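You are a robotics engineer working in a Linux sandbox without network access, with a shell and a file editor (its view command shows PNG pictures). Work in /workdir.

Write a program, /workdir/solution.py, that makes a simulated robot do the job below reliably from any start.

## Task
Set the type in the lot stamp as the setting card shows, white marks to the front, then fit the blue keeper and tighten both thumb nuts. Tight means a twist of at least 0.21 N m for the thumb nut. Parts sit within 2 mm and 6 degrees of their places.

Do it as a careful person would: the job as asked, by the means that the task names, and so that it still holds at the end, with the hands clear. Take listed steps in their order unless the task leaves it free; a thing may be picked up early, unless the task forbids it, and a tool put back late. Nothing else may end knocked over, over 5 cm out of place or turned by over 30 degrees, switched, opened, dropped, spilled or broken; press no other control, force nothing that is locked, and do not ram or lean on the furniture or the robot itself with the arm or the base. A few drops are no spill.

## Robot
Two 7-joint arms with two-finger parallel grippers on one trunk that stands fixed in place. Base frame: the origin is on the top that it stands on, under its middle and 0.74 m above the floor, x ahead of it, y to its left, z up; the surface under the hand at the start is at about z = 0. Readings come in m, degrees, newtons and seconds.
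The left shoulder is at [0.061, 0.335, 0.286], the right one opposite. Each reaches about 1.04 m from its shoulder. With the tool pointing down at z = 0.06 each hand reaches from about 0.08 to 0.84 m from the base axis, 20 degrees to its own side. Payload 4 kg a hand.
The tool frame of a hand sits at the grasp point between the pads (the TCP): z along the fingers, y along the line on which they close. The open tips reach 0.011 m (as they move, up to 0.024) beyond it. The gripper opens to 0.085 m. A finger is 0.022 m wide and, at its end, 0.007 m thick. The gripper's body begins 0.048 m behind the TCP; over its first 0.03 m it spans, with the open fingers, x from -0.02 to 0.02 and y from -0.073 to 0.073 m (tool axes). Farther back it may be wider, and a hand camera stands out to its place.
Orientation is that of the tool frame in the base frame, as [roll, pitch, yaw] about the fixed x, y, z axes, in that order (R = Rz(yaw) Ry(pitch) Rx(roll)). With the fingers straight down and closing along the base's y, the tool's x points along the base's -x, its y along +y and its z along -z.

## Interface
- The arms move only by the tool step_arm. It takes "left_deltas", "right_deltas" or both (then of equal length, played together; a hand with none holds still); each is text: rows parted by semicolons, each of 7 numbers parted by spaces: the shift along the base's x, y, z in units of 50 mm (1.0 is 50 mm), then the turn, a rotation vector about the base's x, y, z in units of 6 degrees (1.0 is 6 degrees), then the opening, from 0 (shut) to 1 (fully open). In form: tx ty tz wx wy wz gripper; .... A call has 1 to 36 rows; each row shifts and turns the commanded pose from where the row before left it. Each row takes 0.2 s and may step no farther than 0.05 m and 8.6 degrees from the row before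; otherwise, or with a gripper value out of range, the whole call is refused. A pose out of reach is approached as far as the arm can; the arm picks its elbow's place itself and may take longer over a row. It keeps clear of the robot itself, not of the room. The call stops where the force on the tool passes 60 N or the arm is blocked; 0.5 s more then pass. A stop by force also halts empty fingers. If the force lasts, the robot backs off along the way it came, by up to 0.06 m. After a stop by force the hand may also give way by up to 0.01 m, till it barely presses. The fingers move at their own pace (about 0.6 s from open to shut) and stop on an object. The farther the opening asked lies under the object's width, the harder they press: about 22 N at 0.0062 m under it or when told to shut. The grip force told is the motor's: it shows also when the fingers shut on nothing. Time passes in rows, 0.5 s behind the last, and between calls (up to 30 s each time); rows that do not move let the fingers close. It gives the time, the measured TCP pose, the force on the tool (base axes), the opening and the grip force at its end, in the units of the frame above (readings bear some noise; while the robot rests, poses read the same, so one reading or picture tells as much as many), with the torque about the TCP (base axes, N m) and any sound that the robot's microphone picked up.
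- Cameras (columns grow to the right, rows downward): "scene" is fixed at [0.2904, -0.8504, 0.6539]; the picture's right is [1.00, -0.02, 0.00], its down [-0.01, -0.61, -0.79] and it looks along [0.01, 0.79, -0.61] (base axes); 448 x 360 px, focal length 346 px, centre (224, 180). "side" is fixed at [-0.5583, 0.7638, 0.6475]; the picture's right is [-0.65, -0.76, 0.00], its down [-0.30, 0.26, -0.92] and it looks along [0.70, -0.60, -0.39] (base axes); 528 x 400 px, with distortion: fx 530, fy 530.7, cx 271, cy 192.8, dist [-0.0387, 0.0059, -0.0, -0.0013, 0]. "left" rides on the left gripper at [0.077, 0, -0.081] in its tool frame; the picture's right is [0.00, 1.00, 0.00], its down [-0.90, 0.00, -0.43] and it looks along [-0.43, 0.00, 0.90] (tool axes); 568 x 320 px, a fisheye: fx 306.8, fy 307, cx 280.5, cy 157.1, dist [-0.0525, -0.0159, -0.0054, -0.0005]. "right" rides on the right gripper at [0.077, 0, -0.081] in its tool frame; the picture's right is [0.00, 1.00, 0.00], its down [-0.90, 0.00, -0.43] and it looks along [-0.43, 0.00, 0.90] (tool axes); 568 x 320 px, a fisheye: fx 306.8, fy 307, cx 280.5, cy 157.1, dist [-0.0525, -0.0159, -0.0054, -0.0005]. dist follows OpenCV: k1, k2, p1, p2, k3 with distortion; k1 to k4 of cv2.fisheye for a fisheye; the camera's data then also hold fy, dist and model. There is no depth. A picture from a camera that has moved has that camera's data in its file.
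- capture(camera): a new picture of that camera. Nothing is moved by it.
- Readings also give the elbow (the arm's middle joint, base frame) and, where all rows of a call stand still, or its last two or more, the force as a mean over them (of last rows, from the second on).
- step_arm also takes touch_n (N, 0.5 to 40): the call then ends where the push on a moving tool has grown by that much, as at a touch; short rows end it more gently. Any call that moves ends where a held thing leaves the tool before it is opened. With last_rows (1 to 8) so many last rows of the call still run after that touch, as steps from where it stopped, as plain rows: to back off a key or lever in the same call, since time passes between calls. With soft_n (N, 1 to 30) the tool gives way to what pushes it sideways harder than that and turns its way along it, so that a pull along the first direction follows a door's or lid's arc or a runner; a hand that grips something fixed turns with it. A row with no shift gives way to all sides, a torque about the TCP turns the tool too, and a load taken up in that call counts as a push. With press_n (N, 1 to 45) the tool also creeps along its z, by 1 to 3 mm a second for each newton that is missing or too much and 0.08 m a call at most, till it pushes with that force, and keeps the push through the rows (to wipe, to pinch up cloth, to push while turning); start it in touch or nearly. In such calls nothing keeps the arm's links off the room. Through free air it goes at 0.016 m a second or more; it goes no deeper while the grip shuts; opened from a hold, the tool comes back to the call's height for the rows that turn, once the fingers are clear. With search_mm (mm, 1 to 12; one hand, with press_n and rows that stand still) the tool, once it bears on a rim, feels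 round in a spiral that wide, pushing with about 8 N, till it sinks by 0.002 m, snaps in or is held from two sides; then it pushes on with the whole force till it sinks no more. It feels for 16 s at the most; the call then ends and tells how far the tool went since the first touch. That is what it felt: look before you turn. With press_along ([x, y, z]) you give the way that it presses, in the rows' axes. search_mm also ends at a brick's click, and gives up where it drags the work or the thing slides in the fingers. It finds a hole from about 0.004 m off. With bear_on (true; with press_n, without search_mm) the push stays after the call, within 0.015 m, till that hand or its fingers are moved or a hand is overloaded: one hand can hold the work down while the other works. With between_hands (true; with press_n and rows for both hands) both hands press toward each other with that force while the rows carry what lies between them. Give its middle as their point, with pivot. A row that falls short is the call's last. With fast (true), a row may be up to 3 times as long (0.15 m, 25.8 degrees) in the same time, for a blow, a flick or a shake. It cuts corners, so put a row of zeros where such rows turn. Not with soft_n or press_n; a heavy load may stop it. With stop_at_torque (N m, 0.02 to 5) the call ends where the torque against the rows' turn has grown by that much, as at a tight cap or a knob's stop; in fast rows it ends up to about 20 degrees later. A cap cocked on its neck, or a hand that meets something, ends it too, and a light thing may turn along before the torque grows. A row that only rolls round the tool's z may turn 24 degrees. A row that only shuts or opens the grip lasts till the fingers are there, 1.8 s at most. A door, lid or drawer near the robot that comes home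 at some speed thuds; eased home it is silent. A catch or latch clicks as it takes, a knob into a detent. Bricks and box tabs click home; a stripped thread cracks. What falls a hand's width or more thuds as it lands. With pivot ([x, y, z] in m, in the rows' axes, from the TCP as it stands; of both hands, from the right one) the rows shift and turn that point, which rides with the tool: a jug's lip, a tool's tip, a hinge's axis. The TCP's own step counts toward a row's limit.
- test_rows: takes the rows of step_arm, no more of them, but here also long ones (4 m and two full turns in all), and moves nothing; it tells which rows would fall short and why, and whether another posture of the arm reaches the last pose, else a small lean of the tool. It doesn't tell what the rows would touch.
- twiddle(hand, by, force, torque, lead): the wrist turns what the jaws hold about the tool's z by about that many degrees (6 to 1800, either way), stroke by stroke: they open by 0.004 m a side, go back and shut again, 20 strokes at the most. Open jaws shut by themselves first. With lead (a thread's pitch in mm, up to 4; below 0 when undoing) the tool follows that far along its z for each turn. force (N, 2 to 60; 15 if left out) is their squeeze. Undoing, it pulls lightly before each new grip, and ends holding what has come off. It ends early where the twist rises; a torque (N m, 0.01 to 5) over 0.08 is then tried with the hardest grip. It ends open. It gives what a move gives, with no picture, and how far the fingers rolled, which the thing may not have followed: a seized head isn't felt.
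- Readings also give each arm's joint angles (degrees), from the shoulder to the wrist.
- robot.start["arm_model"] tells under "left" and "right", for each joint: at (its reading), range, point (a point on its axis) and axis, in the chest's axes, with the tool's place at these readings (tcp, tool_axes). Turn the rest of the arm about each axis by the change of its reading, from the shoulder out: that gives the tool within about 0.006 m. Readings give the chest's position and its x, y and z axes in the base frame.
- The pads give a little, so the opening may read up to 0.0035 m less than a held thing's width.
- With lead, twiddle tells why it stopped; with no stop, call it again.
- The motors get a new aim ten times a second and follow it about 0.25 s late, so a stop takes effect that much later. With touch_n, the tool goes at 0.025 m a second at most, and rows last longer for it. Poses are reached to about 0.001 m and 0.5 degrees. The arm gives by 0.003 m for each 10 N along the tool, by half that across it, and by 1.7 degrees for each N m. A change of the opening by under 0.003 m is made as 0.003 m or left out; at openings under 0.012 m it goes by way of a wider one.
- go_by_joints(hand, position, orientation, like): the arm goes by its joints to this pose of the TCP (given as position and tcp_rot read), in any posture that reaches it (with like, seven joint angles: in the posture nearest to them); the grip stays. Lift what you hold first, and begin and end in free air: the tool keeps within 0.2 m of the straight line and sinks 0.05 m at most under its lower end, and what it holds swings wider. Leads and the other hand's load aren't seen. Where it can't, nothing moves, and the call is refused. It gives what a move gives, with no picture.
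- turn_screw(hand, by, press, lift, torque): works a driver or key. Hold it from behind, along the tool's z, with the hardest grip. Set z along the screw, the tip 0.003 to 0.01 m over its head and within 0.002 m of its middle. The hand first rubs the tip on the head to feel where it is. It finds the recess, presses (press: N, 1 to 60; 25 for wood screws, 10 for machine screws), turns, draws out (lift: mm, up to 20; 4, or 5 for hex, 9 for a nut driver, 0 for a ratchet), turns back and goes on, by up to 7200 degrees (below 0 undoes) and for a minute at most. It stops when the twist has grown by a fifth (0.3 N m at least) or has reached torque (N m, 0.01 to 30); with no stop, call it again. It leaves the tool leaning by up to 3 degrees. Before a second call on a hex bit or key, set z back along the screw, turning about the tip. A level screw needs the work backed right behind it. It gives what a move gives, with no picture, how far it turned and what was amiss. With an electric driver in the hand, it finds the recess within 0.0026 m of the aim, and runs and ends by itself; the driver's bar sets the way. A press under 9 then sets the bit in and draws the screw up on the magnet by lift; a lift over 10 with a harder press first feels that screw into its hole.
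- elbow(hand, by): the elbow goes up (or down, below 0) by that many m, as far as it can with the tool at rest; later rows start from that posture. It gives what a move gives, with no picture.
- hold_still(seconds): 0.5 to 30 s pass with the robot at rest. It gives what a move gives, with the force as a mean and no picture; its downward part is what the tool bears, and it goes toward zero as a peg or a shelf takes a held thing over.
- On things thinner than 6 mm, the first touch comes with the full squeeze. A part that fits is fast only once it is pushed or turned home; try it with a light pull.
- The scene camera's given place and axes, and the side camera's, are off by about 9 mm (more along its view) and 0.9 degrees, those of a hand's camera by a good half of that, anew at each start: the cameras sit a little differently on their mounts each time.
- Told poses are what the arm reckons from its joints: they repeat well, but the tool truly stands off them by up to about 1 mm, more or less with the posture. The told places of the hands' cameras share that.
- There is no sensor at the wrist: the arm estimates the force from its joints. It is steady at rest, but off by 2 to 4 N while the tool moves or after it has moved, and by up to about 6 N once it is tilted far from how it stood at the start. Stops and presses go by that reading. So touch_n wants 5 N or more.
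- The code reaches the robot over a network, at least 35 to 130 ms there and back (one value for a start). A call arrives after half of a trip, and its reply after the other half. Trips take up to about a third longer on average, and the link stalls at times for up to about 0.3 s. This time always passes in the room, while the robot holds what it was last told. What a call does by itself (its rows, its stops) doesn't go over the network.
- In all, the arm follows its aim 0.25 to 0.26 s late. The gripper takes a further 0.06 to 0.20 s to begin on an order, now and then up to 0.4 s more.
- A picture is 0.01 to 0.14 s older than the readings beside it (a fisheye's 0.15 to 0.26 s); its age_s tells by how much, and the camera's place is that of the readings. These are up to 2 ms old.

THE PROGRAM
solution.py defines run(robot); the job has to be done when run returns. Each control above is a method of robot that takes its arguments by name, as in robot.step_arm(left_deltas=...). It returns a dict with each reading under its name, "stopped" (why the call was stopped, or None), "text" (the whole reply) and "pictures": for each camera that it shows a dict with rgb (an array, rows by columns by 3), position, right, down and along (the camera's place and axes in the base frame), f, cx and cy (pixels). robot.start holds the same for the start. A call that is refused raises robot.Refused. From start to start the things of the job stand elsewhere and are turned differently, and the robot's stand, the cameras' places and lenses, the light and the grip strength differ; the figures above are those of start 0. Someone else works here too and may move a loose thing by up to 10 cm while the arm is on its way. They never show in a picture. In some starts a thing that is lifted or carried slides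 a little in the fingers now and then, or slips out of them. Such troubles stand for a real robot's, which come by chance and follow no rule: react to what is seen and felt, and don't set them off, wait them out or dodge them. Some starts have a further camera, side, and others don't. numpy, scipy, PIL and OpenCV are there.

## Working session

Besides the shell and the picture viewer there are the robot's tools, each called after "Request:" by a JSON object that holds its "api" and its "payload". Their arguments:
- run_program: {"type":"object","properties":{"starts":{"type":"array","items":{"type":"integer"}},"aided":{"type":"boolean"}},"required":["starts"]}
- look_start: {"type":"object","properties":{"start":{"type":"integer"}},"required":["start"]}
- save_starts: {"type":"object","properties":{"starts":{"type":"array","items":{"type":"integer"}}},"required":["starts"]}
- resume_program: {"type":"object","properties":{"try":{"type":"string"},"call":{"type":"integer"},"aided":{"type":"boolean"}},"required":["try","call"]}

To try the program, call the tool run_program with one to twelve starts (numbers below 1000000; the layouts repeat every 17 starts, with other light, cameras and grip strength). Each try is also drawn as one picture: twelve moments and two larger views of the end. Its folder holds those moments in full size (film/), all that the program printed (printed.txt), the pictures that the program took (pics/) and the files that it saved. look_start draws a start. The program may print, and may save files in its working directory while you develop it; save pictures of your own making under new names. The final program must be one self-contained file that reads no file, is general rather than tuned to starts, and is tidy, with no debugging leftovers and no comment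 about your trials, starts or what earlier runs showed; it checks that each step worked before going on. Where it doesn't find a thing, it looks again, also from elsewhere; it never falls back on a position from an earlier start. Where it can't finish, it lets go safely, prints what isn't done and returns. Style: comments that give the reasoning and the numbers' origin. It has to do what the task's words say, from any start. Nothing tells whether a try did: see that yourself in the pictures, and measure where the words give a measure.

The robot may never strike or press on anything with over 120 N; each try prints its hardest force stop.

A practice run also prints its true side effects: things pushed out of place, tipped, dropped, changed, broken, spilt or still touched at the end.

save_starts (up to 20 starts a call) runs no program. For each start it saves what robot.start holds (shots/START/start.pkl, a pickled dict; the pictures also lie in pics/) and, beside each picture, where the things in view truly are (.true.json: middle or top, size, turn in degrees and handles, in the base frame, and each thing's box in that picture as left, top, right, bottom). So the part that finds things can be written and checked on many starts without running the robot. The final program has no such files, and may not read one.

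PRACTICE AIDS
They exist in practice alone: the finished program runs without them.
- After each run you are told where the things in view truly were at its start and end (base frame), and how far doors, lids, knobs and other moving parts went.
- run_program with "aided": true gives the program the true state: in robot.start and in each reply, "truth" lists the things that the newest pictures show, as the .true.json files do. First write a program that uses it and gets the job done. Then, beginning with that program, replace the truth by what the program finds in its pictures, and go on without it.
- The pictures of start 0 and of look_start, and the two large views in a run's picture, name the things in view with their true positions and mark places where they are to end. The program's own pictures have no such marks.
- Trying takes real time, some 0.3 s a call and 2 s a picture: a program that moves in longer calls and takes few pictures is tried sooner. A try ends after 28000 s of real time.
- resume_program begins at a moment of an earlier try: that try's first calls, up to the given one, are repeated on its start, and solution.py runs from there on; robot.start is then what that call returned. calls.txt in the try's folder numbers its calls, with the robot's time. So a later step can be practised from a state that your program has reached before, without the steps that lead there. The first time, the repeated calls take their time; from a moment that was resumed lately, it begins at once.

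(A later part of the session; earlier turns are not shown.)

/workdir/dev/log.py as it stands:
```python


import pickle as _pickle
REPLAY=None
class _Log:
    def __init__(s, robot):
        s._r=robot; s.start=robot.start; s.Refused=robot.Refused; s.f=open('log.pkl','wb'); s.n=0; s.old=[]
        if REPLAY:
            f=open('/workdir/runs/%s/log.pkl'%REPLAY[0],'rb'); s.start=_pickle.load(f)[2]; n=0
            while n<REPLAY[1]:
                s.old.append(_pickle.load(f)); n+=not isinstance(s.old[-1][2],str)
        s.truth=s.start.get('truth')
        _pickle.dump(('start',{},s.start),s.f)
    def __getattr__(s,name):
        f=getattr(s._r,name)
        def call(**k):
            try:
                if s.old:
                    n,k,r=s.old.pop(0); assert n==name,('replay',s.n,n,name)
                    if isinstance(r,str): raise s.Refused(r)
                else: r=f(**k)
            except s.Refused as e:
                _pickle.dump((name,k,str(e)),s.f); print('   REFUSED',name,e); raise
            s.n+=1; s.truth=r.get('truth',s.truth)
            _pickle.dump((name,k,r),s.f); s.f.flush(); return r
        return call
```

```bash
cd /workdir; ls; cat build.sh; wc -l src/*.py; grep -n "def follow_face" -A60 src/*.py | head -120
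```

```text
build.sh
cases.py
d1.txt
d2.txt
data.py
dev
drops.py
dry.py
dry2.py
dry3.py
dump.py
dump2.py
e.py
ed.py
fitchase.py
geo.py
gl
glyphs.pkl
he_left0.npy
kin.py
lay.py
lg.py
lg2.py
lg3.py
lib0.py
lint.py
m.png
m1.py
m2.png
m2.py
mkgl.py
mkset.py
mkset2.py
mock.py
pics
replay.py
runs
sets
sets2
shots
show.py
sm.sh
sol.py
sol96.py
sol_keep.py
solution.py
src
src_bak1
src_bak10
src_bak2
src_bak3
src_bak4
src_bak5
src_bak6
src_bak7
src_bak8
src_bak9
start0
t1.py
t10.py
t11.py
t12.py
t13.py
t14.py
t15.py
t16.py
t17.py
t18.py
t19.py
t2.py
t20.py
t21.py
t22.py
t23.py
t24.py
t25.py
t26.py
t27.py
t28.py
t29.py
t3.py
t30.py
t31.py
t32.py
t33.py
t34.py
t35.py
t36.py
t37.py
t38.py
t39.py
t4.py
t40.py
t41.py
t42.py
t43.py
t44.py
t45.py
t46.py
t47.py
t48.py
t49.py
t5.py
t50.py
t51.py
t52.py
t53.py
t54.py
t55.py
t56.py
t57.py
t58.py
t59.py
t6.py
t60.py
t61.py
t62.py
t63.py
t64.py
t65.py
t66.py
t7.py
t8.py
t9.py
tr.py
#!/bin/bash
cd /workdir; cat src/*.py > solution.py
if [ -n "$1" ]; then cat dev/log.py "$@" >> solution.py; fi
cat src/*.py > sol.py
python3 -c "import ast;ast.parse(open('solution.py').read())"
    16 src/00_head.py
   345 src/10_geometry.py
   574 src/20_vision.py
   386 src/30_arm.py
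    94 src/40_room.py
   351 src/50_survey.py
   268 src/60_grasp.py
   557 src/70_job.py
  2591 total
src/20_vision.py:522:def follow_face(face, frame, view):
src/20_vision.py-523-    """Where a piece of type is that should be at frame, by an earlier picture of its face;
src/20_vision.py-524-    and how well that matches, up to 1."""
src/20_vision.py-525-    for _ in range(2):
src/20_vision.py-526-        scores = cv2.matchTemplate(face_of(view, frame, 0.032, 0.017), face, cv2.TM_CCOEFF_NORMED)
src/20_vision.py-527-        row, column = np.unravel_index(scores.argmax(), scores.shape) - np.add(scores.shape, -1) / 2
src/20_vision.py-528-        move = frame[:3, :3] @ (column, -row, 0) * PRINT_STEP
src/20_vision.py-529-        # In a slanting view a slide downward looks like a shift towards the camera. Parts slide
src/20_vision.py-530-        # the way their weight pulls, so a marked shift that way is taken for a slide.
src/20_vision.py-531-        ray = (frame @ FACE)[:3, 3] + move - view.eye
src/20_vision.py-532-        along = ray * -(move[:2] @ ray[:2]) / (ray[:2] @ ray[:2])
src/20_vision.py-533-        frame = pose(move + along * (along[2] < -0.0009)) @ frame
src/20_vision.py-534-    return frame, scores.max()
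src/20_vision.py-535-
src/20_vision.py-536-
src/20_vision.py-537-def find_stud(view, frame):
src/20_vision.py-538-    """How far a stud is from where a frame under it says; None if that is over 7 mm.
src/20_vision.py-539-    Its whole outline against the blue keeper counts, since its top may look like its side."""
src/20_vision.py-540-    moves = lattice((0, 0), 0.007, 0.00025, [0])
src/20_vision.py-541-    # The nut in the fingers comes right up to the stud in the picture, and must not count.
src/20_vision.py-542-    brass = cv2.dilate(view.shows(BRASS), np.ones((3, 3))) > 0
src/20_vision.py-543-    steel = np.clip(1 - (view.tint / BLUE).real, 0, 1) * ~brass
src/20_vision.py-544-    cover = match(STUD_END, [frame], moves, [view], [steel.astype(np.float32)])[0]
src/20_vision.py-545-    # It shows as much as a square of 4 to 6 mm would, the keeper's edges under 3 mm.
src/20_vision.py-546-    return moves[cover.argmax()] if cover.max() > 0.0033 else None
src/20_vision.py-547-
src/20_vision.py-548-
src/20_vision.py-549-def darkness(frame, views, others):
src/20_vision.py-550-    """How dark the flanks of a piece of type at frame are: 1 for black, 0 for the mat's
src/20_vision.py-551-    brightness. In a picture they have under a third of that, an empty pocket over half."""
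src/20_vision.py-552-    flank = [(SHANK[0] / 2 + 0.0002, y, z) for y in (-0.005, 0, 0.005)
src/20_vision.py-553-             for z in np.arange(0.003, 0.036, 0.004)]
src/20_vision.py-554-    light = [np.zeros(0)]
src/20_vision.py-555-    for view, way in itertools.product(views, (0, 180)):
src/20_vision.py-556-        side = frame @ turn(Z, way)
src/20_vision.py-557-        ray = view.eye - side[:3, 3]
src/20_vision.py-558-        if ray @ side[:3, 0] > 0.25 * norm(ray):
src/20_vision.py-559-            points = carry(side, flank)
src/20_vision.py-560-            light.append(view.paint(points, view.light)[view.sees(points, others)])
src/20_vision.py-561-    light = np.concatenate(light)
src/20_vision.py-562-    return 1 - np.exp(np.median(light)) if len(light) > 5 else 1
src/20_vision.py-563-
src/20_vision.py-564-
src/20_vision.py-565-def likeness(part, frame, views, others=()):
src/20_vision.py-566-    """How clearly the views show the part at frame, up to 1: standing type by its sign, the
src/20_vision.py-567-    rest by colour."""
src/20_vision.py-568-    if part.shape is TYPE and lean(frame) < 25 and not part.tumbled:
src/20_vision.py-569-        return min(resemblance(part.glyph, frame, views), darkness(frame, views, others))
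src/20_vision.py-570-    points = carry(frame, part.shape.core)
src/20_vision.py-571-    shares = np.concatenate([
src/20_vision.py-572-        view.paint(points, appearance(view, part.shape, ()))[view.sees(points, others)]
src/20_vision.py-573-        for view in views])
src/20_vision.py-574-    return np.maximum(shares, 0).sum() / max(len(shares), 1)
```

```bash
cd /workdir; grep -n "def sight_load" -A90 src/*.py | cut -d- -f3- | head -150
```

```text
src/70_job.py:206:def sight_load(arm, view):
    """Measure where the held part sits in the fingers."""
    room, part = arm.room, arm.load
    check_grip(arm)
    expected, others = view.tool @ arm.hold, [room.chase, *room.fitted]
    if part.shape is TYPE:
        # Between dark pads and over its own shadow, its edges are too faint to go by.
        frame, score = follow_face(part.face, expected, view)
    else:
        pads = view.tool @ shift(z=tip_reach(arm.opening) - 0.005)
        frame, support = fit(part.shape, expected, [view], loose(0.001, 0.0005, 0, 0, 0.5, 0.5),
                             (3, 2, 1.5), others, pads)
        # As with type, what looks like a marked shift along the pads may be a slide downward.
        if apart(frame, expected) > 0.001 or support < 0.6:
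            slid, merit = max((fit(part.shape, shift(z=-slide) @ expected, [view],
                                   loose(0.0001, 0.0005, 0.002, 0, 1, 0.5), (3, 2, 1.5), others,
                                   pads) for slide in np.arange(0, 0.011, 0.002)),
                              key=lambda result: result[1])
            if merit > support - 0.05 and slid[2, 3] < expected[2, 3] - 0.001:
                frame = slid
        score = likeness(part, frame, [view], others)
    if score < 0.5 or lean(frame) > 6:
        raise Trouble(f"the {part.name} has shifted in the fingers")
    arm.hold = inverse(view.tool) @ frame


def sight_seat(arm, view, seat):
    """Measure the chase in the picture that shows the held part too: that takes out the arm's
    own error. Under the keeper too little of it shows, and a nut has only its stud to go by.
    A holder's pocket has 1.2 mm of play all round, and is found by feel."""
    room, part = arm.room, arm.load
    if part.shape is NUT:
        offset = find_stud(view, room.chase.frame @ levelled(seat.frame))
        frame = None if offset is None else pose(offset) @ room.chase.frame
    elif part.shape is KEEPER or seat.fixed:
        frame = room.chase.frame
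    else:
        held = Thing(part.shape, view.tool @ arm.hold)
        frame, support = fit_chase(room, room.chase.frame, view, [held])
        frame = frame if support > 0.4 else None
    if frame is None:
        raise Trouble("the chase is not in its place")
    room.move_chase(frame)


def wiggle(arm, radius):
    """Press lightly while going out to a small circle, twice round it and back in."""
    count = np.arange(25)
    size = np.minimum(1, np.minimum(count / 8, (24 - count) / 3))
    angle = count * np.pi / 4
    # The hand also turns to and fro, by what moves the keeper's holes half that far.
    path = np.column_stack([np.cos(angle), np.sin(angle), np.zeros((25, 3)),
                            np.sin(0.6 * angle) / (2 * STUDS[1])]) * radius * size[:, None]
    arm.play([*np.diff(path, axis=0), *np.zeros((4, 6))], press_n=8, press_along=[0, 0, -1])


def insert(move, seat):
    """Bring the held part down into its seat."""
    arm, part, room = move.arm, move.part, move.arm.room
    final = inverse(base_of(room, seat)) @ move.goal

    def target(level):
        return base_of(room, seat) @ at_height(final, level) @ inverse(arm.hold)

    def is_in():
        check_grip(arm)
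        return (arm.tool @ arm.hold)[2, 3] - room.chase.frame[2, 3] < (seat.rim + seat.rest) / 2

    arm.travel(overhead(move.place), [move.place])
    view = arm.look()
    sight_load(arm, view)
    sight_seat(arm, view, seat)
    for radius in (0.0014, 0.0028):
        arm.go([target(seat.rim + 0.004)], stride=0.01)
        view = arm.look()
        sight_load(arm, view)
        if part.shape is not NUT:    # which now hides its stud
            sight_seat(arm, view, seat)
        arm.feel([target(seat.rim + 0.002), target(seat.rest - 0.005)], HOME)
        if is_in():
            return
        wiggle(arm, radius)
        if is_in():
            arm.feel([shift(z=-0.012) @ arm.tool], HOME)
            return
    raise Trouble(f"the {part.name} does not go into its place")


def let_go(arm, frame):
    arm.room.note(arm.load, frame)
    arm.load = None
```

```bash
cd /workdir; sed -n 470,535p src/20_vision.py; grep -n "\.face" src/*.py; cat t59.py; cat t60.py; cat replay.py | head -60
```

```text
def print_match(view, face, sign, height):
    """How well a face shows a sign of that height, -1 to 1. Fonts differ in width, and a
    slanting view smears the sign and may show it 4 mm off its place."""
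    patch, scores = straighten(view, face, 0.018, 0.020).mean(2).astype(np.float32), []
    ray, rows = carry(inverse(face), view.eye), round(height / PRINT_STEP)
    smear = 2 / np.sqrt(1 - (ray[:2] / norm(ray)) ** 2)
    for stretch in (0.8, 0.9, 1.0, 1.1):
        # The template is 12 by 9.5 mm, so that it keeps off the piece's bright surroundings.
        columns = min(round(stretch * rows * sign.shape[1] / sign.shape[0]), 38)
        template = np.zeros((48, 38), np.float32)
        top, left = (48 - rows) // 2, (38 - columns) // 2
        template[top:top + rows, left:left + columns] = cv2.resize(sign, (columns, rows))
        template = cv2.GaussianBlur(template, (0, 0), smear[0], sigmaY=smear[1],
                                    borderType=cv2.BORDER_CONSTANT)
        scores.append(cv2.matchTemplate(patch, template, cv2.TM_CCOEFF_NORMED).max())
    return max(scores)


def resemblance(glyph, frame, views, unseen=None):
    """How well a piece of type at frame shows a sign, -1 to 1. Its mirrored face is seen
    better, but the mark is in the card's own font, so the two count alike. One that no view
    shows counts as unseen, if that is given."""
    means = []
    for face, sign, height in (frame @ MARK, glyph, 0.0098), (frame @ FACE, glyph[:, ::-1], 0.0117):
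        seen = [view for view in views if resolution(view, face) > LEGIBLE]
        weights = [resolution(view, face) ** 2 for view in seen]
        if seen:
            means.append(np.average([print_match(view, face, sign, height) for view in seen],
                                    weights=weights))
        elif unseen is not None:
            means.append(unseen)
    return np.mean(means or 0)


def marking(frame, views, others):
    """Above 0 if a piece of type has its white mark where frame says, below 0 if on the other
    side, 0 if neither side shows. The face cannot tell: some signs look alike both ways."""
    evidence = 0
    for view, way in itertools.product(views, (1, -1)):
        side = frame @ turn(Z, 90 - 90 * way) @ MARK
        mark, ground = (straighten(view, side, *size, image=view.light)
                        for size in ((0.009, 0.010), (0.013, 0.013)))
        # In log brightness a mark stands out by 0.6 to 1.8, the grain of a back by about 0.25.
        contrast = np.percentile(mark, 95) - np.percentile(ground, 10)
        evidence += way * faces(view, side, others) * np.clip(contrast - 0.55, -0.25, 0.25)
    return evidence


def face_of(view, frame, length=0.012, width=0.013):
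    return straighten(view, frame @ FACE, length, width, image=view.light)


def follow_face(face, frame, view):
    """Where a piece of type is that should be at frame, by an earlier picture of its face;
    and how well that matches, up to 1."""
    for _ in range(2):
        scores = cv2.matchTemplate(face_of(view, frame, 0.032, 0.017), face, cv2.TM_CCOEFF_NORMED)
        row, column = np.unravel_index(scores.argmax(), scores.shape) - np.add(scores.shape, -1) / 2
        move = frame[:3, :3] @ (column, -row, 0) * PRINT_STEP
        # In a slanting view a slide downward looks like a shift towards the camera. Parts slide
        # the way their weight pulls, so a marked shift that way is taken for a slide.
        ray = (frame @ FACE)[:3, 3] + move - view.eye
        along = ray * -(move[:2] @ ray[:2]) / (ray[:2] @ ray[:2])
        frame = pose(move + along * (along[2] < -0.0009)) @ frame
    return frame, scores.max()

src/10_geometry.py:281:        self.face = None        # its face, as seen between the fingers,
src/70_job.py:173:    part.face = face_of(view, part.frame)
src/70_job.py:213:        frame, score = follow_face(part.face, expected, view)
from cases import *
import multiprocessing as mp
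cv2.setNumThreads(1)
pat=sys.argv[1] if len(sys.argv)>1 else ''
def one(f):
    room,shape,t,V=case(f); P=np.array(t['centre']); known=[k for k in room.obstacles if k.distance(P)<.15]; out=[]
    for N in range(2,len(V)-1):
        t0=time.time(); W=V[2:2+N]; th,cov,sup=recognise((SPACER,NUT),pose(P+(.004,-.004,0)),W,known)
        if th is None: out.append((True,0,'none',False)); continue
        e=(th.middle-P)*1000; L=lean(th.frame); bad=norm(e)>3.5 or abs(L-t['tilt'])>2 or th.shape is not shape
        plain=abs(th.shape.span(th.frame)[0])<.0005 and L%90<.5
        done=N==4 or sup>.72 and (plain or N==3)
        out.append((bad,sup,'n=%d %s %d c%.2f s%.2f%s'%(N,e.round(1),round(L),cov,sup,' BAD' if bad else ''),done))
        if done: break
    return f,t,out
if __name__=='__main__':
    S=[];nb=0;nv=0
    with mp.Pool(2) as p:
        for f,t,out in p.imap(one,sorted(glob.glob('sets2/*%s*.pkl'%pat))):
            nv+=len(out)+1; nb+=out[-1][0]; S.append(out[-1][1])
            if any(o[0] for o in out) or not out[-1][3]: print(f[6:-4],t['name'][:5],t['tilt'],' | '.join(o[2] for o in out),'' if out[-1][3] else 'OPEN')
    print(len(S),'cases; bad',nb,'views',nv,'support',np.percentile(S,(0,10,50)).round(2))
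"""false leads: recognise at the strongest sightings that are no part"""
from cases import *
import multiprocessing as mp
cv2.setNumThreads(1)
def one(f):
    room,shape,t,V=case(f); P=np.array(t['centre']); out=[]
    if len(V)<5: return f,out
    room.things.append(Thing(Shape([block(.05,.05,0,.04)]),pose(P*(1,1,0)))); W=V[2:5]
    for s,p in sightings(room,V[:2],shape)[:14]:
        Q=p[:3,3]
        if s>.3 or norm((Q-P)[:2])<.05 or not all(v.sees(Q[None]).all() for v in W) or len(out)==2: continue
        known=[k for k in room.obstacles if k.distance(Q)<.15]
        th,cov,sup=recognise((shape,) if shape is TYPE else (SPACER,NUT),p,W,known)
        out.append((cov*sup,cov,sup,s,(carry(inverse(room.chase.frame),Q)*1000).round()))
    return f,out
if __name__=='__main__':
    A=[]
    with mp.Pool(2) as p:
        for f,out in p.imap(one,FILES): A+=[(*o,f) for o in out]
    print(len(A))
    for a in sorted(A,key=lambda a:-a[0])[:10]: print('%.2f c%.2f s%.2f lead %.2f'%a[:4],a[4],a[5])
import lg
class Replay:
    class Refused(Exception): pass
    def __init__(s,run): s.L=lg.load('runs/'+run); s.start=s.L[0][2]; s.i=0
    def __getattr__(s,name):
        def f(**k):
            s.i+=1; n,_,r=s.L[s.i]; assert n==name,(s.i,n,name)
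            if isinstance(r,str): raise s.Refused(r)
            return r
        return f
```

```bash
cd /workdir; cat src/70_job.py
```

```text
# --------------------------------------------------------------------------
# Keeping track of the parts
# --------------------------------------------------------------------------

def close_look(room, part, frame):
    """A picture of the place where a part would be at frame; None if there is no taking one."""
    sides = (FRONT, BACK) if part.shape is KEEPER else (RIGHT, FRONT, LEFT, BACK)
    return observe(room, carry(frame, part.shape.middle), 0.2, sides, (0, 15, -15))


def is_at(room, part, frame, view, within, **limits):
    """Whether a view shows the part within so much of a frame; if so, that is noted."""
    last, part.frame = part.frame, frame
    if view and confirm(room, part, view, **limits) and apart(part.frame, frame) < within:
        room.note(part, part.frame)
        return True
    part.frame = last
    return False


def fit_chase(room, frame, view, others=()):
    """The chase's frame by a view, and its support."""
    _, shape, inside = room.chase_looks(frame)
    # Its edges lie close together, so several short searches are safer than a long one.
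    fits = [fit(shape, levelled(frame) @ shift(x, y), [view], loose(0.003, 0.003, yaw=1.5),
                (3, 2, 1.5), [*others, *inside])
            for x, y in itertools.product((0, -0.002, 0.002), repeat=2)]
    return max(fits, key=lambda result: result[1])


def locate_chase(room):
    """From a close picture that has both its ends, which is given back; None if it does not
    show. A look from higher up comes in between if the chase has gone far."""
    strays = [thing for thing in room.things if thing.shape in COLOURS and thing not in room.fitted]
    for distance in (0.24, 0.44, 0.27):
        point = carry(room.chase.frame, (0, 0, CHASE_TOP))
        view = observe(room, point, distance, (FRONT, BACK), (-15, 0, 15))
        if view is None:
            continue
        outline, guesses = room.chase_looks(room.chase.frame)[0], chase_guesses(room, [view])
        guesses += [fit(outline, frame, [view], loose(0.01, 0.01, yaw=3), (10, 6))[0]
                    for frame in guesses]
        frame, support = max((fit_chase(room, guess, view, strays) for guess in guesses),
                             key=lambda result: result[1])
        if support > 0.5:
            room.move_chase(frame)
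            if distance < 0.3:
                return view
    return None


def seek(room, part):
    """Find a part that has left its place, searching outward from where it last was."""
    room.forget(part)
    room.overview, last, tried = [], pose(part.middle), []
    shapes = (SPACER, NUT) if part.shape in (SPACER, NUT) else (part.shape,)

    def finder(views):
        # Two pictures are needed to tell how high a thing lies. On top of its like, a part does
        # not show from above, so the last place is a lead in any case.
        leads = [*sightings(room, views, part.shape), (0.15, last)] if len(views) > 1 else []
        leads = [(strength - 0.25 * apart(place, last), place) for strength, place in leads
                 if all(apart(place, other) > 0.012 for other in tried)]
        # A new picture costs less than a close look at a faint lead.
        for _, place in sorted(leads, key=lambda lead: -lead[0])[:2]:
            tried.append(place)
            found = study(room, shapes, place)
            if found and found.shape is part.shape:
                return found
        return None

    x, y, _ = carry(inverse(room.chase.frame), part.middle)
    stations = [(x - 0.05, y - 0.03), (x + 0.05, y + 0.03)]
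    stations += sorted(STATIONS, key=lambda station: np.hypot(station[0] - x, station[1] - y))
    room.note(part, search(room, f"the {part.name} again", finder, stations).frame)
    part.tumbled, part.set_aside = part.shape is TYPE, False


def roll_call(room):
    """Look at the type that is not yet set; gives the pieces that have left their places."""
    views, missing = [], []
    for piece in [piece for piece in room.loose_type if piece in room.things]:
        if not any(is_at(room, piece, piece.frame, view, 0.006) for view in views):
            view = close_look(room, piece, piece.frame)
            views.insert(0, view)
            if view and not is_at(room, piece, piece.frame, view, 0.006):
                room.forget(piece)
                piece.tumbled = True
                missing.append(piece)
    return missing


def relocate(room, part):
    """Find a part again and, if it fell from the hand, any type that it has knocked over."""
    missing = [] if part in room.things else roll_call(room)
    seek(room, part)
    for piece in missing:
        try:
            seek(room, piece)
        except Trouble as trouble:
            # The job can go on till that piece's turn comes, and it is sought anew then.
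            print(f"Some type has been knocked over, and I {trouble}.")


def identify(room, piece):
    """Find the front of a piece of type that stands again. Lying, all pieces look alike, so it
    may turn out to be another one that fell; the right one is then sought in that one's place."""
    views, rivals = [], [other for other in room.loose_type if other.tumbled]
    find_front(room, piece, views)
    if views:
        score, other = max(((resemblance(other.glyph, piece.frame, views), other)
                            for other in rivals), key=lambda result: result[0])
        if score >= 0.5:
            piece.frame, other.frame, other.tumbled = other.frame, piece.frame, piece.tumbled
            room.note(other, other.frame)
        if score < 0.5 or other is not piece:
            seek(room, piece)


def is_home(room, piece):
    """Whether a piece of type stands in its pocket of the holder, which is 8 mm deep."""
    return (piece in room.things and lean(piece.frame) < 10
            and apart(piece.frame, piece.home) < 0.007 and piece.frame[2, 3] < HOLDER_TOP - 0.004)


# --------------------------------------------------------------------------
# Taking and setting parts
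# --------------------------------------------------------------------------

TOUCH = 6.0     # N; the force reading drifts by up to 4 N on the move
HOME = 10.0     # N with which a part is pushed to the end of its way
STUCK = 15.0    # N: a pull that no loose part needs
LEAD = 0.00125  # of the studs' M8 thread
# N m: a nut that has come down; the 0.21 asked for and a margin; what a strong grip can give.
SNUG, PROOF, FIRM = 0.15, 0.24, 0.35

# A part's final frame in the chase's, and the heights at which its underside meets the rim
# of its seat and at which it comes to rest there; a nut has its thread still to go from that.
# A fixed seat is one in a holder, which is screwed down; its frame is in the base frame.
Seat = collections.namedtuple("Seat", "name frame rim rest fixed", defaults=[False])
SEATS = ([Seat(f"pocket {number}", shift(x, 0, POCKET_FLOOR), CHASE_TOP, POCKET_FLOOR)
          for number, x in enumerate(POCKETS, 1)]
         + [Seat("the keeper", shift(z=BOSS_TOP), STUD_TOP, BOSS_TOP)]
         + [Seat(f"the {side} thumb nut", shift(x, 0, KEEPER_TOP), STUD_TOP, 0.062)
            for side, x in zip(("left", "right"), STUDS)])


def base_of(room, seat):
    return np.eye(4) if seat.fixed else room.chase.frame


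def reach_round(move):
    """Bring the open jaws down round the part."""
    arm, part, (grasp, width) = move.arm, move.part, move.grasp
    arm.grip = width + SLACK
    # A change of posture takes the hand high up, which is no place to risk a slip.
    crossings = arm.crossings(overhead(move.pick), overhead(move.place))
    arm.travel(overhead(move.pick), [move.pick], [[*way, move.place] for way in crossings])
    if not confirm(arm.room, part, arm.look()):
        arm.dead_ends.append(move.pick)
        raise Trouble(f"the {part.name} is not in its place")
    pick = part.frame @ grasp
    tips = carry(pick, [(x, 0, tip_reach(width)) for x in (-PAD_HALF, PAD_HALF)])
    arm.go([drawn_back(pick, part.shape.span(part.frame)[1] - tips[:, 2].min() + 0.006)])
    if arm.feel([pick], TOUCH, 0.003):
        arm.dead_ends.append(pick)
        raise Trouble(f"the fingers met something at the {part.name}")
    # Seen between the fingers, the part's place is free of the arm's own error.
    view = arm.look()
    confirm(arm.room, part, view, (3, 2, 1.5))
    part.face = face_of(view, part.frame)


def grip(move, askew):
    """Close the jaws on the part that is between them. Askew, it may turn as they close."""
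    arm, part, (grasp, width) = move.arm, move.part, move.grasp
    offset, spin = difference(inverse(grasp), inverse(arm.tool) @ part.frame)
    arm.set_grip(0.0)
    # The pads' give makes the opening read up to 3.5 mm short.
    if not (SHANK[0] if askew else width) - 0.0035 < arm.opening < width + 0.0018:
        arm.dead_ends.append(move.pick)
        raise Trouble(f"the fingers did not close on the {part.name}")
    # The jaws centre the part and square it to themselves; the rest stays as it was.
    arm.load, arm.hold = part, advance(inverse(grasp), offset * (1, 0, 1), spin * (0, 1, 0))
    arm.load_width = arm.opening
    arm.room.forget(part)


def lift(arm):
    """Lift the gripped part clear."""
    if arm.feel([drawn_back(arm.aim, 0.015)], STUCK, 0.004):
        raise Trouble(f"the {arm.load.name} does not come free")
    check_grip(arm)
    arm.go([overhead(arm.aim)], stride=0.015)
    check_grip(arm)


def check_grip(arm):
    # The nut's knurl alone makes a difference of 1.2 mm.
    if abs(arm.opening - arm.load_width) > 0.0015:
        raise Trouble(f"the {arm.load.name} has slipped")


def sight_load(arm, view):
    """Measure where the held part sits in the fingers."""
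    room, part = arm.room, arm.load
    check_grip(arm)
    expected, others = view.tool @ arm.hold, [room.chase, *room.fitted]
    if part.shape is TYPE:
        # Between dark pads and over its own shadow, its edges are too faint to go by.
        frame, score = follow_face(part.face, expected, view)
    else:
        pads = view.tool @ shift(z=tip_reach(arm.opening) - 0.005)
        frame, support = fit(part.shape, expected, [view], loose(0.001, 0.0005, 0, 0, 0.5, 0.5),
                             (3, 2, 1.5), others, pads)
        # As with type, what looks like a marked shift along the pads may be a slide downward.
        if apart(frame, expected) > 0.001 or support < 0.6:
            slid, merit = max((fit(part.shape, shift(z=-slide) @ expected, [view],
                                   loose(0.0001, 0.0005, 0.002, 0, 1, 0.5), (3, 2, 1.5), others,
                                   pads) for slide in np.arange(0, 0.011, 0.002)),
                              key=lambda result: result[1])
            if merit > support - 0.05 and slid[2, 3] < expected[2, 3] - 0.001:
                frame = slid
        score = likeness(part, frame, [view], others)
    if score < 0.5 or lean(frame) > 6:
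        raise Trouble(f"the {part.name} has shifted in the fingers")
    arm.hold = inverse(view.tool) @ frame


def sight_seat(arm, view, seat):
    """Measure the chase in the picture that shows the held part too: that takes out the arm's
    own error. Under the keeper too little of it shows, and a nut has only its stud to go by.
    A holder's pocket has 1.2 mm of play all round, and is found by feel."""
    room, part = arm.room, arm.load
    if part.shape is NUT:
        offset = find_stud(view, room.chase.frame @ levelled(seat.frame))
        frame = None if offset is None else pose(offset) @ room.chase.frame
    elif part.shape is KEEPER or seat.fixed:
        frame = room.chase.frame
    else:
        held = Thing(part.shape, view.tool @ arm.hold)
        frame, support = fit_chase(room, room.chase.frame, view, [held])
        frame = frame if support > 0.4 else None
    if frame is None:
        raise Trouble("the chase is not in its place")
    room.move_chase(frame)


def wiggle(arm, radius):
    """Press lightly while going out to a small circle, twice round it and back in."""
    count = np.arange(25)
    size = np.minimum(1, np.minimum(count / 8, (24 - count) / 3))
    angle = count * np.pi / 4
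    # The hand also turns to and fro, by what moves the keeper's holes half that far.
    path = np.column_stack([np.cos(angle), np.sin(angle), np.zeros((25, 3)),
                            np.sin(0.6 * angle) / (2 * STUDS[1])]) * radius * size[:, None]
    arm.play([*np.diff(path, axis=0), *np.zeros((4, 6))], press_n=8, press_along=[0, 0, -1])


def insert(move, seat):
    """Bring the held part down into its seat."""
    arm, part, room = move.arm, move.part, move.arm.room
    final = inverse(base_of(room, seat)) @ move.goal

    def target(level):
        return base_of(room, seat) @ at_height(final, level) @ inverse(arm.hold)

    def is_in():
        check_grip(arm)
        return (arm.tool @ arm.hold)[2, 3] - room.chase.frame[2, 3] < (seat.rim + seat.rest) / 2

    arm.travel(overhead(move.place), [move.place])
    view = arm.look()
    sight_load(arm, view)
    sight_seat(arm, view, seat)
    for radius in (0.0014, 0.0028):
        arm.go([target(seat.rim + 0.004)], stride=0.01)
        view = arm.look()
        sight_load(arm, view)
        if part.shape is not NUT:    # which now hides its stud
            sight_seat(arm, view, seat)
        arm.feel([target(seat.rim + 0.002), target(seat.rest - 0.005)], HOME)
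        if is_in():
            return
        wiggle(arm, radius)
        if is_in():
            arm.feel([shift(z=-0.012) @ arm.tool], HOME)
            return
    raise Trouble(f"the {part.name} does not go into its place")


def let_go(arm, frame):
    arm.room.note(arm.load, frame)
    arm.load = None


def release(arm, frame):
    """Open the jaws and draw them up off the part, which should then rest at frame."""
    let_go(arm, frame)
    arm.set_grip(min(arm.load_width + SLACK + 0.002, FULL_OPENING))
    arm.go([drawn_back(arm.aim, 0.03)], stride=0.008)


def put_down(arm, goal):
    """Put the held part on the bench. It may hang lower in the fingers than is known, by up
    to the 25 mm that the pads cover, so it is carried that much higher, as far as the other arm
    leaves room for that, and lowered by feel."""
    place = goal @ inverse(arm.hold)
    arm.go([drawn_back(arm.aim, max(LOW + 0.025 - arm.aim[2, 3], 0))], stride=0.015, strict=False)
    arm.travel(drawn_back(overhead(place), np.clip(arm.aim[2, 3] - LOW, 0, 0.025)), [place])
    arm.go([drawn_back(place, 0.025)], stride=0.015)
    arm.feel([drawn_back(place, -0.004)], TOUCH)
    release(arm, goal)


def sight_nut(room, nut, view):
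    """Find how far down its stud a nut is; tells whether it is on the stud at all. One view
    cannot tell height from a shift, but turning the nut has centred the jaws on it."""
    others = room.around(nut)
    frame, support = max((fit(NUT, levelled(view.tool, z), [view], loose(0.0005, 0.0005, 0.003),
                              (3, 2, 1.5), others) for z in KEEPER_TOP + np.arange(-2, 6) * 0.002),
                         key=lambda result: result[1])
    if support < 0.5 or likeness(nut, frame, [view], others) < 0.5:
        return False
    nut.frame = at_height(nut.frame, max(frame[2, 3], room.chase.frame[2, 3] + KEEPER_TOP))
    return True


def twist(arm, nut, degrees, torque):
    """Turn the nut that is between the jaws; tells whether it resisted with that torque."""
    stopped = arm.call("twiddle", by=degrees, lead=1000 * LEAD, torque=torque)["stopped"]
    arm.grip = arm.opening
    if stopped and "torque" not in stopped:
        raise Trouble(f"the nut could not be turned: {stopped}")
    if not sight_nut(arm.room, nut, arm.look()):
        raise Trouble("the nut is not on its stud")
    # The hand follows the lead even if the pads slip, so it is brought back to the nut's height.
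    grip_level = (nut.frame @ setting_grasps(NUT)[0].tool)[2, 3]
    arm.go([pointing_down(at_height(arm.aim, grip_level)[:3, 3], arm.aim)], stride=0.003)
    return bool(stopped)


def tighten(arm, nut):
    """Run the nut that is between the jaws down its stud, and make it tight."""
    def to_go():
        return nut.frame[2, 3] - arm.room.chase.frame[2, 3] - KEEPER_TOP

    # A call has time for about 900 degrees.
    if not any(twist(arm, nut, np.clip(360 * to_go() / LEAD, 0, 660) + 240, SNUG)
               for _ in range(8)):
        raise Trouble("the nut does not come down")
    if to_go() > 0.0025:
        raise Trouble("the nut binds before it is down")
    # The torque's reading chatters, so it must stop the turn twice. A weak grip slips on the
    # knurl before that, yet each stroke adds a little; then a lesser torque is the proof.
    firm = 0
    for _ in range(6):
        firm += twist(arm, nut, 60, FIRM)
        if firm == 2:
            break
    if firm < 2 and not any(twist(arm, nut, 60, PROOF) for _ in range(3)):
        raise Trouble("the nut does not get tight")
    arm.go([drawn_back(arm.aim, 0.03)], stride=0.008)


def unload(arm, last_resort):
    """Put down whatever the hand still holds; as a last resort, where it came from."""
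    room, part = arm.room, arm.load
    if part is not None:
        part.frame = arm.tool @ arm.hold
        # Jaws that have lost their hold take a moment to shut.
        arm.load = None
        arm.set_grip(0.0)
        arm.load = part if arm.opening > 0.006 else None
    if arm.load is None:
        if arm.grip == 0:
            arm.set_grip(min(arm.opening + SLACK, FULL_OPENING))
    elif norm((part.frame - part.origin)[:3, 3]) < 0.02:
        # It has barely left its place, and goes back there.
        arm.feel([drawn_back(arm.aim, -0.02)], TOUCH)
        release(arm, part.origin)
    elif last_resort:
        put_down(arm, part.origin)
    else:
        arm.go([overhead(arm.aim, 0)], stride=0.01, strict=False)
        part.frame = arm.tool @ arm.hold
        grasp = Grasp(inverse(arm.hold), arm.opening)
        # An upright part is stood on the bench; any other gets back the attitude that it had.
        stance = on_bench(part.shape, np.eye(4) if lean(part.frame) < 10 else part.origin)
        move = cheapest([Move(arm, part, grasp, spot @ stance, rank / 20)
                         for rank, spot in enumerate(free_spots(room, part))])
        if move is None:
            raise Trouble(f"there is no place to put the {part.name} down")
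        put_down(arm, move.goal)


def free_hand(arm):
    """Get the hand empty and clear of the bench."""
    # A part that has slipped once may well fall while it is being put down.
    for last_resort in (False, False, False, True):
        try:
            unload(arm, last_resort)
            arm.go([overhead(arm.aim, 0)], stride=0.01, strict=False)
            return
        except Trouble as trouble:
            print(f"While freeing the hand: {trouble}.")
    raise Trouble("the hand cannot be freed")


# --------------------------------------------------------------------------
# The job
# --------------------------------------------------------------------------

def next_move(room, part, seat):
    """The best move towards its seat for a part, and the planner that found it."""
    rises, ready = can_rise(room, part), lean(part.frame) < 10 and not part.tumbled
    for planner, applies in (direct_move, rises and ready), (detour, rises), (drag, True):
        move = applies and planner(room, part, base_of(room, seat) @ seat.frame)
        if move:
            return move, planner
    # Ways that have failed get another chance.
    for arm in room.arms:
        arm.dead_ends = []
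    raise Trouble(f"there is no way to take the {part.name}")


def advance_part(room, part, seat):
    """Make one move with a part; tells whether it is then fitted."""
    if part.shape is KEEPER:
        locate_chase(room)
    if part not in room.things:
        seek(room, part)
    if part.tumbled and lean(part.frame) < 10:
        identify(room, part)
    move, planner = next_move(room, part, seat)
    arm = move.arm
    on_stud = planner is direct_move and part.shape is NUT and apart(part.frame, move.goal) < 0.006
    reach_round(move)
    if on_stud:
        tighten(arm, part)
        return True
    grip(move, planner is drag)
    if planner is drag:
        start = arm.tool
        arm.feel([move.place @ inverse(move.pick) @ arm.aim], HOME, 0.004)
        check_grip(arm)
        release(arm, pose((arm.tool - start)[:3, 3] * (1, 1, 0)) @ part.frame)
        return False
    lift(arm)
    if planner is detour:
        put_down(arm, move.goal)
        part.set_aside = True
        return False
    insert(move, seat)
    if part.shape is NUT:
        let_go(arm, room.chase.frame @ at_height(seat.frame, seat.rest))
        tighten(arm, part)
        return True
    felt = levelled(arm.tool @ arm.hold, seat.rest)
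    release(arm, felt if seat.fixed else room.chase.frame @ seat.frame)
    if not confirm(room, part, arm.look(), (3, 2, 1.5), loose(0.0005, 0.0005, yaw=0.5)):
        raise Trouble(f"the {part.name} is not in its seat")
    return True


def is_seated(room, part, seat):
    """Whether a new picture shows the part in its seat, or a nut anywhere on its thread."""
    view = close_look(room, part, room.chase.frame @ seat.frame)
    if view is None:
        return False
    # From one posture of the arm to another, things seem to shift by up to 3 mm. So the chase
    # is measured in the same picture, unless the keeper may be hiding it.
    if part.shape is KEEPER:
        return is_at(room, part, room.chase.frame @ seat.frame, view, 0.005)
    frame, support = fit_chase(room, room.chase.frame, view,
                               [Thing(part.shape, room.chase.frame @ seat.frame)])
    room.move_chase(frame if support > 0.4 else room.chase.frame)
    heights, rise = ((0.002, 0.006), 0.004) if part.shape is NUT else ((0,), 0)
    return any(is_at(room, part, shift(z=z) @ room.chase.frame @ seat.frame, view, 0.002,
                     spread=loose(0.0007, 0.0007, rise, yaw=1)) for z in heights)


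def recover(room, part, seat):
    """After a failure: free the hand and find the part; tells whether it is then fitted."""
    free_hand(room.worker)
    locate_chase(room)
    near = apart(part.frame, room.chase.frame @ seat.frame) < 0.03
    if near and not (seat.fixed or part.tumbled) and is_seated(room, part, seat):
        return part.shape is not NUT    # which has still to be tightened
    # A part that stood upright may still do so; any other pose is better found afresh.
    fell = part not in room.things
    last = part.origin if fell else part.frame
    if (apart(part.frame, last) > 0.03 or lean(last) > 10
            or not is_at(room, part, last, close_look(room, part, last), 0.01, least=0.65)):
        relocate(room, part)
    # Type that has landed on its foot may yet have spun round.
    part.tumbled |= fell and part.shape is TYPE
    return seat.fixed and is_home(room, part)


def install(room, part, seat):
    """Get a part into its seat, by way of the bench if it needs a new grasp."""
    for arm in room.arms:
        arm.dead_ends = []
    # A part that falls over takes three moves to set, and may fall again in any of them.
    for _ in range(30):
        try:
            fitted = advance_part(room, part, seat)
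        except Trouble as trouble:
            print(f"Trying again for {seat.name}: {trouble}.")
            fitted = recover(room, part, seat)
        if fitted:
            return
    raise Trouble(f"the {part.name} could not be fitted")


def check_row(room):
    """Every piece must show its sign, and its white mark must be to the front."""
    def is_right(part):
        return likeness(part, part.frame, views, [room.chase]) > 0.4 and (
            part.shape is SPACER or marking(part.frame, views, [room.chase]) > 0)

    views = [locate_chase(room)]
    if views[0] is None:
        raise Trouble("cannot find the chase again")
    for part, seat in zip(room.fitted, SEATS):
        if not is_right(part):
            views += filter(None, [look_at_front(room, part.frame)])
            if not is_right(part):
                raise Trouble(f"{seat.name} does not show what the card asks for")


def run(robot):
    room = Room(robot)
    try:
        for part, seat in zip(survey(room), SEATS):
            if part.shape is KEEPER:
                check_row(room)
            install(room, part, seat)
            room.fitted[part] = seat.frame
            room.move_chase(room.chase.frame)
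        print("The stamp is set, the keeper is on and both nuts are tight.")
        # The card wants spare type to stay in its holder. Putting one back may upset another.
        for piece in 2 * room.loose_type:
            if not is_home(room, piece):
                install(room, piece, Seat("spare type", piece.home, HOLDER_TOP, HOLDER_FLOOR, True))
    except Trouble as trouble:
        left = ", ".join(seat.name for seat in SEATS[len(room.fitted):]) or "putting spares back"
        print(f"Stopped, because {trouble}. Not done: {left}.")
    for arm in room.arms:
        try:
            free_hand(arm)
            arm.go([at_height(arm.aim, max(arm.aim[2, 3], 0.18))], strict=False)
        except Trouble as trouble:
            print(f"The {arm.name} hand is not clear: {trouble}.")
```

```bash
cd /workdir; cat lg.py; cat dev/trace.py | head -70; ls runs | tail -30; du -sh runs
```

```text
import pickle,sys,numpy as np
def load(d):
    f=open(d+'/log.pkl','rb'); out=[]
    while True:
        try: out.append(pickle.load(f))
        except EOFError: return out
if __name__=='__main__':
    L=load(sys.argv[1]); a=int(sys.argv[2]) if len(sys.argv)>2 else 0; b=int(sys.argv[3]) if len(sys.argv)>3 else len(L)
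    for i,(n,k,r) in list(enumerate(L))[a:b]:
        if isinstance(r,str): print(i,n,k,'REFUSED',r); continue
        h='left' if ('left_deltas' in k or k.get('hand')=='left' or k.get('camera')=='left') else 'right'
        kk={x:(y if not x.endswith('deltas') else y.count(';')+1) for x,y in k.items()}
        if n=='test_rows': print(i,n,kk,r['text'][:260].replace('\n',' ')); continue
        print(i,n,kk,r.get('time'),r.get(h+'_position'),r.get(h+'_tcp_rot'),r.get(h+'_joint angles'),r.get(h+'_force'),r.get(h+'_grip_width'),r.get('stopped'))

import time as _time
_R=[None]
def _t(): return '%6.1f #%d'%(_R[0].readings['time'],_R[0].robot.n)
def _c(F):
    F=inverse(_R[0].chase.frame)@F; return '(%.1f %.1f %.1f|%.1f %.1f)'%(*(F[:3,3]*1000),heading(F),lean(F))
def _six(F): return '(%.1f %.1f %.1f|%.1f %.1f %.1f)'%(*(F[:3,3]*1000),*np.degrees(difference(np.eye(4),F)[1]))
def _nm(s): return [k for k,v in globals().items() if v is s and k.isupper()][0]
_F=open('trace.txt','w')
def _p(*a): print(*a,file=_F,flush=True)
_print=print
def print(*a,**k):
    _print(*a,**k)
    if 'file' not in k and _R[0]: _p(_t(),'>>>',*a)
def _wrap(name,show,owner=None):
    f=getattr(owner,name) if owner else globals()[name]
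    def g(*a,**k):
        try: r=f(*a,**k)
        except Trouble as e: _p(_t(),name,'TROUBLE',e); raise
        s=show(r,*a,**k)
        if s is not None: _p(_t(),name,s)
        return r
    if owner: setattr(owner,name,g)
    else: globals()[name]=g
_L={}
def _keep(key,i=None):
    def show(r,*a,**k): _L.setdefault(key,[]).append(r if i is None else r[i]); del _L[key][:-4]
    return show
def _last(key): v=_L.pop(key,[]); return key+' '+' '.join('%.2f'%x for x in v)
_wrap('fit',_keep('sup',1)); _wrap('likeness',_keep('like'))
_wrap('find_chase',lambda r,room:(room.chase.frame[:2,3].round(3),round(heading(room.chase.frame))))
_wrap('calibrate',lambda r,arm,c,v,*o:'%s n=%d sup %.2f %s'%(arm.name,len(v),r[1],(arm.mount_error[:3,3]*1000).round(1)))
_wrap('recognise',lambda r,sh,p,v,*a:(_L.clear(),'%s n=%d cov %.2f sup %.2f %s'%(_nm(r[0].shape),len(v),r[1],r[2],_c(r[0].frame)) if r[0] else 'None')[1])
_wrap('sightings',lambda r,room,v,sh:'n=%d '%len(v)+' '.join('%.2f(%.0f %.0f %.0f)'%(s,*(inverse(room.chase.frame)@p)[:3,3]*1000) for s,p in r[:5]) if room.fitted or len(v)!=4 or not any(t.shape in(SPACER,NUT) for t in room.things) else None)
_wrap('find_stud',lambda r,v,top:'None' if r is None else (r@top[:3,:3]*1000).round(1))
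_wrap('look_down',lambda r,room,p,*a:carry(inverse(room.chase.frame),p).round(2))
_wrap('find_keeper',lambda r,*a:_c(r))
_wrap('confirm',lambda r,room,p,*a,**k:'%s %s %s %s'%(r,_c(p.frame),_last('sup'),_last('like')))
_wrap('sight_load',lambda r,arm,*a:'%s hold %s %s %s'%(_c(arm.tool@arm.hold),_six(DOWN@arm.hold),_last('sup'),_last('like')))
_wrap('sight_seat',lambda r,arm,*a:'%s chase %s'%(_last('sup'),(*(_R[0].chase.frame[:2,3]*1000).round(1).tolist(),round(float(heading(_R[0].chase.frame)),2))))
_wrap('lift',lambda r,arm:'hold %s w %.1f'%(_six(DOWN@arm.hold),arm.opening*1000))
_wrap('locate_chase',lambda r,room:'%s %s'%(_last('sup'),(*(_R[0].chase.frame[:2,3]*1000).round(1).tolist(),round(float(heading(_R[0].chase.frame)),2))))
_wrap('next_move',lambda r,room,part,seat:'== %s %s %s %d/%d %s'%(seat.name,part.name,r[0].arm.name,round(slant(r[0].pick)),round(slant(r[0].place)),'' if r[1] is direct_move else 'DETOUR' if r[1] is detour else 'DETOUR drag %s -> %s @%s'%(_c(part.frame),_c(r[0].goal),_six(r[0].grasp.tool))) if _R[0].fitted or seat is SEATS[0] or r[1] is not direct_move or r[0].arm is not room.worker else None)
_wrap('insert',lambda r,move,seat:'%s F %s'%(_c(move.arm.tool@move.arm.hold),move.arm.reading('force')))
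_wrap('wiggle',lambda r,arm,R:'%s %s'%(R,_c(arm.tool@arm.hold)))
for _n in('reach_round','put_down','tighten','free_hand','relocate','install','recover','is_seated'): _wrap(_n,lambda r,*a,_n=_n,**k:None if _n in('reach_round','install') else r or '')
_wrap('call',lambda r,arm,c,**k:'%s %s %s %s'%(arm.name,c,(round(float(k["by"])),k["torque"],r.get('fingers rolled'),arm.reading('position')) if c=='twiddle' else '',r['stopped'] or ''),Arm)
_lsa=linear_sum_assignment
def linear_sum_assignment(S,maximize):
    a,b=_lsa(S,maximize=maximize); tot=S[a,b].sum(); m=[]
    for i,j in zip(a,b):
        S2=S.copy(); S2[i,j]=-9; x,y=_lsa(S2,maximize=True); m.append(tot-S2[x,y].sum())
    _p(_t(),'raw1',np.sort(S[0])[::-1][:3].round(2)); _p(_t(),'scores',S[a,b].round(2),'margins',np.round(m,2)); return a,b
_Room=Room
def Room(robot):
    _R[0]=_Room(_Log(robot)); return _R[0]
def _seat_name(p):
    x,y=carry(inverse(_R[0].chase.frame),p.frame[:3,3])[:2]
    try: return ('KPR??'[round((x-.216)/.042)] if x>0 else ('12345' if y<-.03 else '7CFGJ')[round((x+.384)/.042)])
    except IndexError: return '?'
_wrap('survey',lambda r,room:''.join('_' if p.shape is SPACER else _seat_name(p)+('' if p.frame[:3,0]@room.chase.frame[:3,0]>0 else '!') for p in r[:12]))
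_wrap('find_front',lambda r,room,p,v:'%s %.2f %s'%(_c(p.frame),marking(p.frame,v,room.around(p)),p.tumbled) if room.fitted or p.tumbled or marking(p.frame,v,room.around(p))<.09 or p.frame[:3,0]@room.chase.frame[:3,0]<0 else None)
_wrap('follow_face',_keep('like',1))
_wrap('sight_nut',lambda r,room,nut,v:'%s %s %s %s'%(r,_c(nut.frame),_last('sup'),_last('like')))
_wrap('check_row',lambda r,room:' '.join(_M))
_M=[]
_wrap('marking',lambda r,f,v,o:_M.append('%s/%.2f'%(_last('like')[-4:],r)) if len(_R[0].fitted)==12 else None)
_wrap('look_at_front',lambda r,room,f:'%s %.2f'%(r.arm.name,faces(r,f@MARK)) if r else 'None')
_wrap('roll_call',lambda r,room:'missing %s'%[_c(p.frame) for p in r])
_wrap('identify',lambda r,room,p:'%s %s'%(_c(p.frame),p.tumbled))
053_start58
053_start59
053_start60
053_start61
053_start62
053_start63
053_start64
054_start61
055_start112
055_start113
055_start129
055_start146
055_start163
055_start69
055_start72
055_start78
055_start79
055_start80
055_start95
055_start96
056_start96
057_start1
057_start10
057_start13
057_start3
057_start5
057_start7
058_start3
059_start2
059_start8
15G	runs
```

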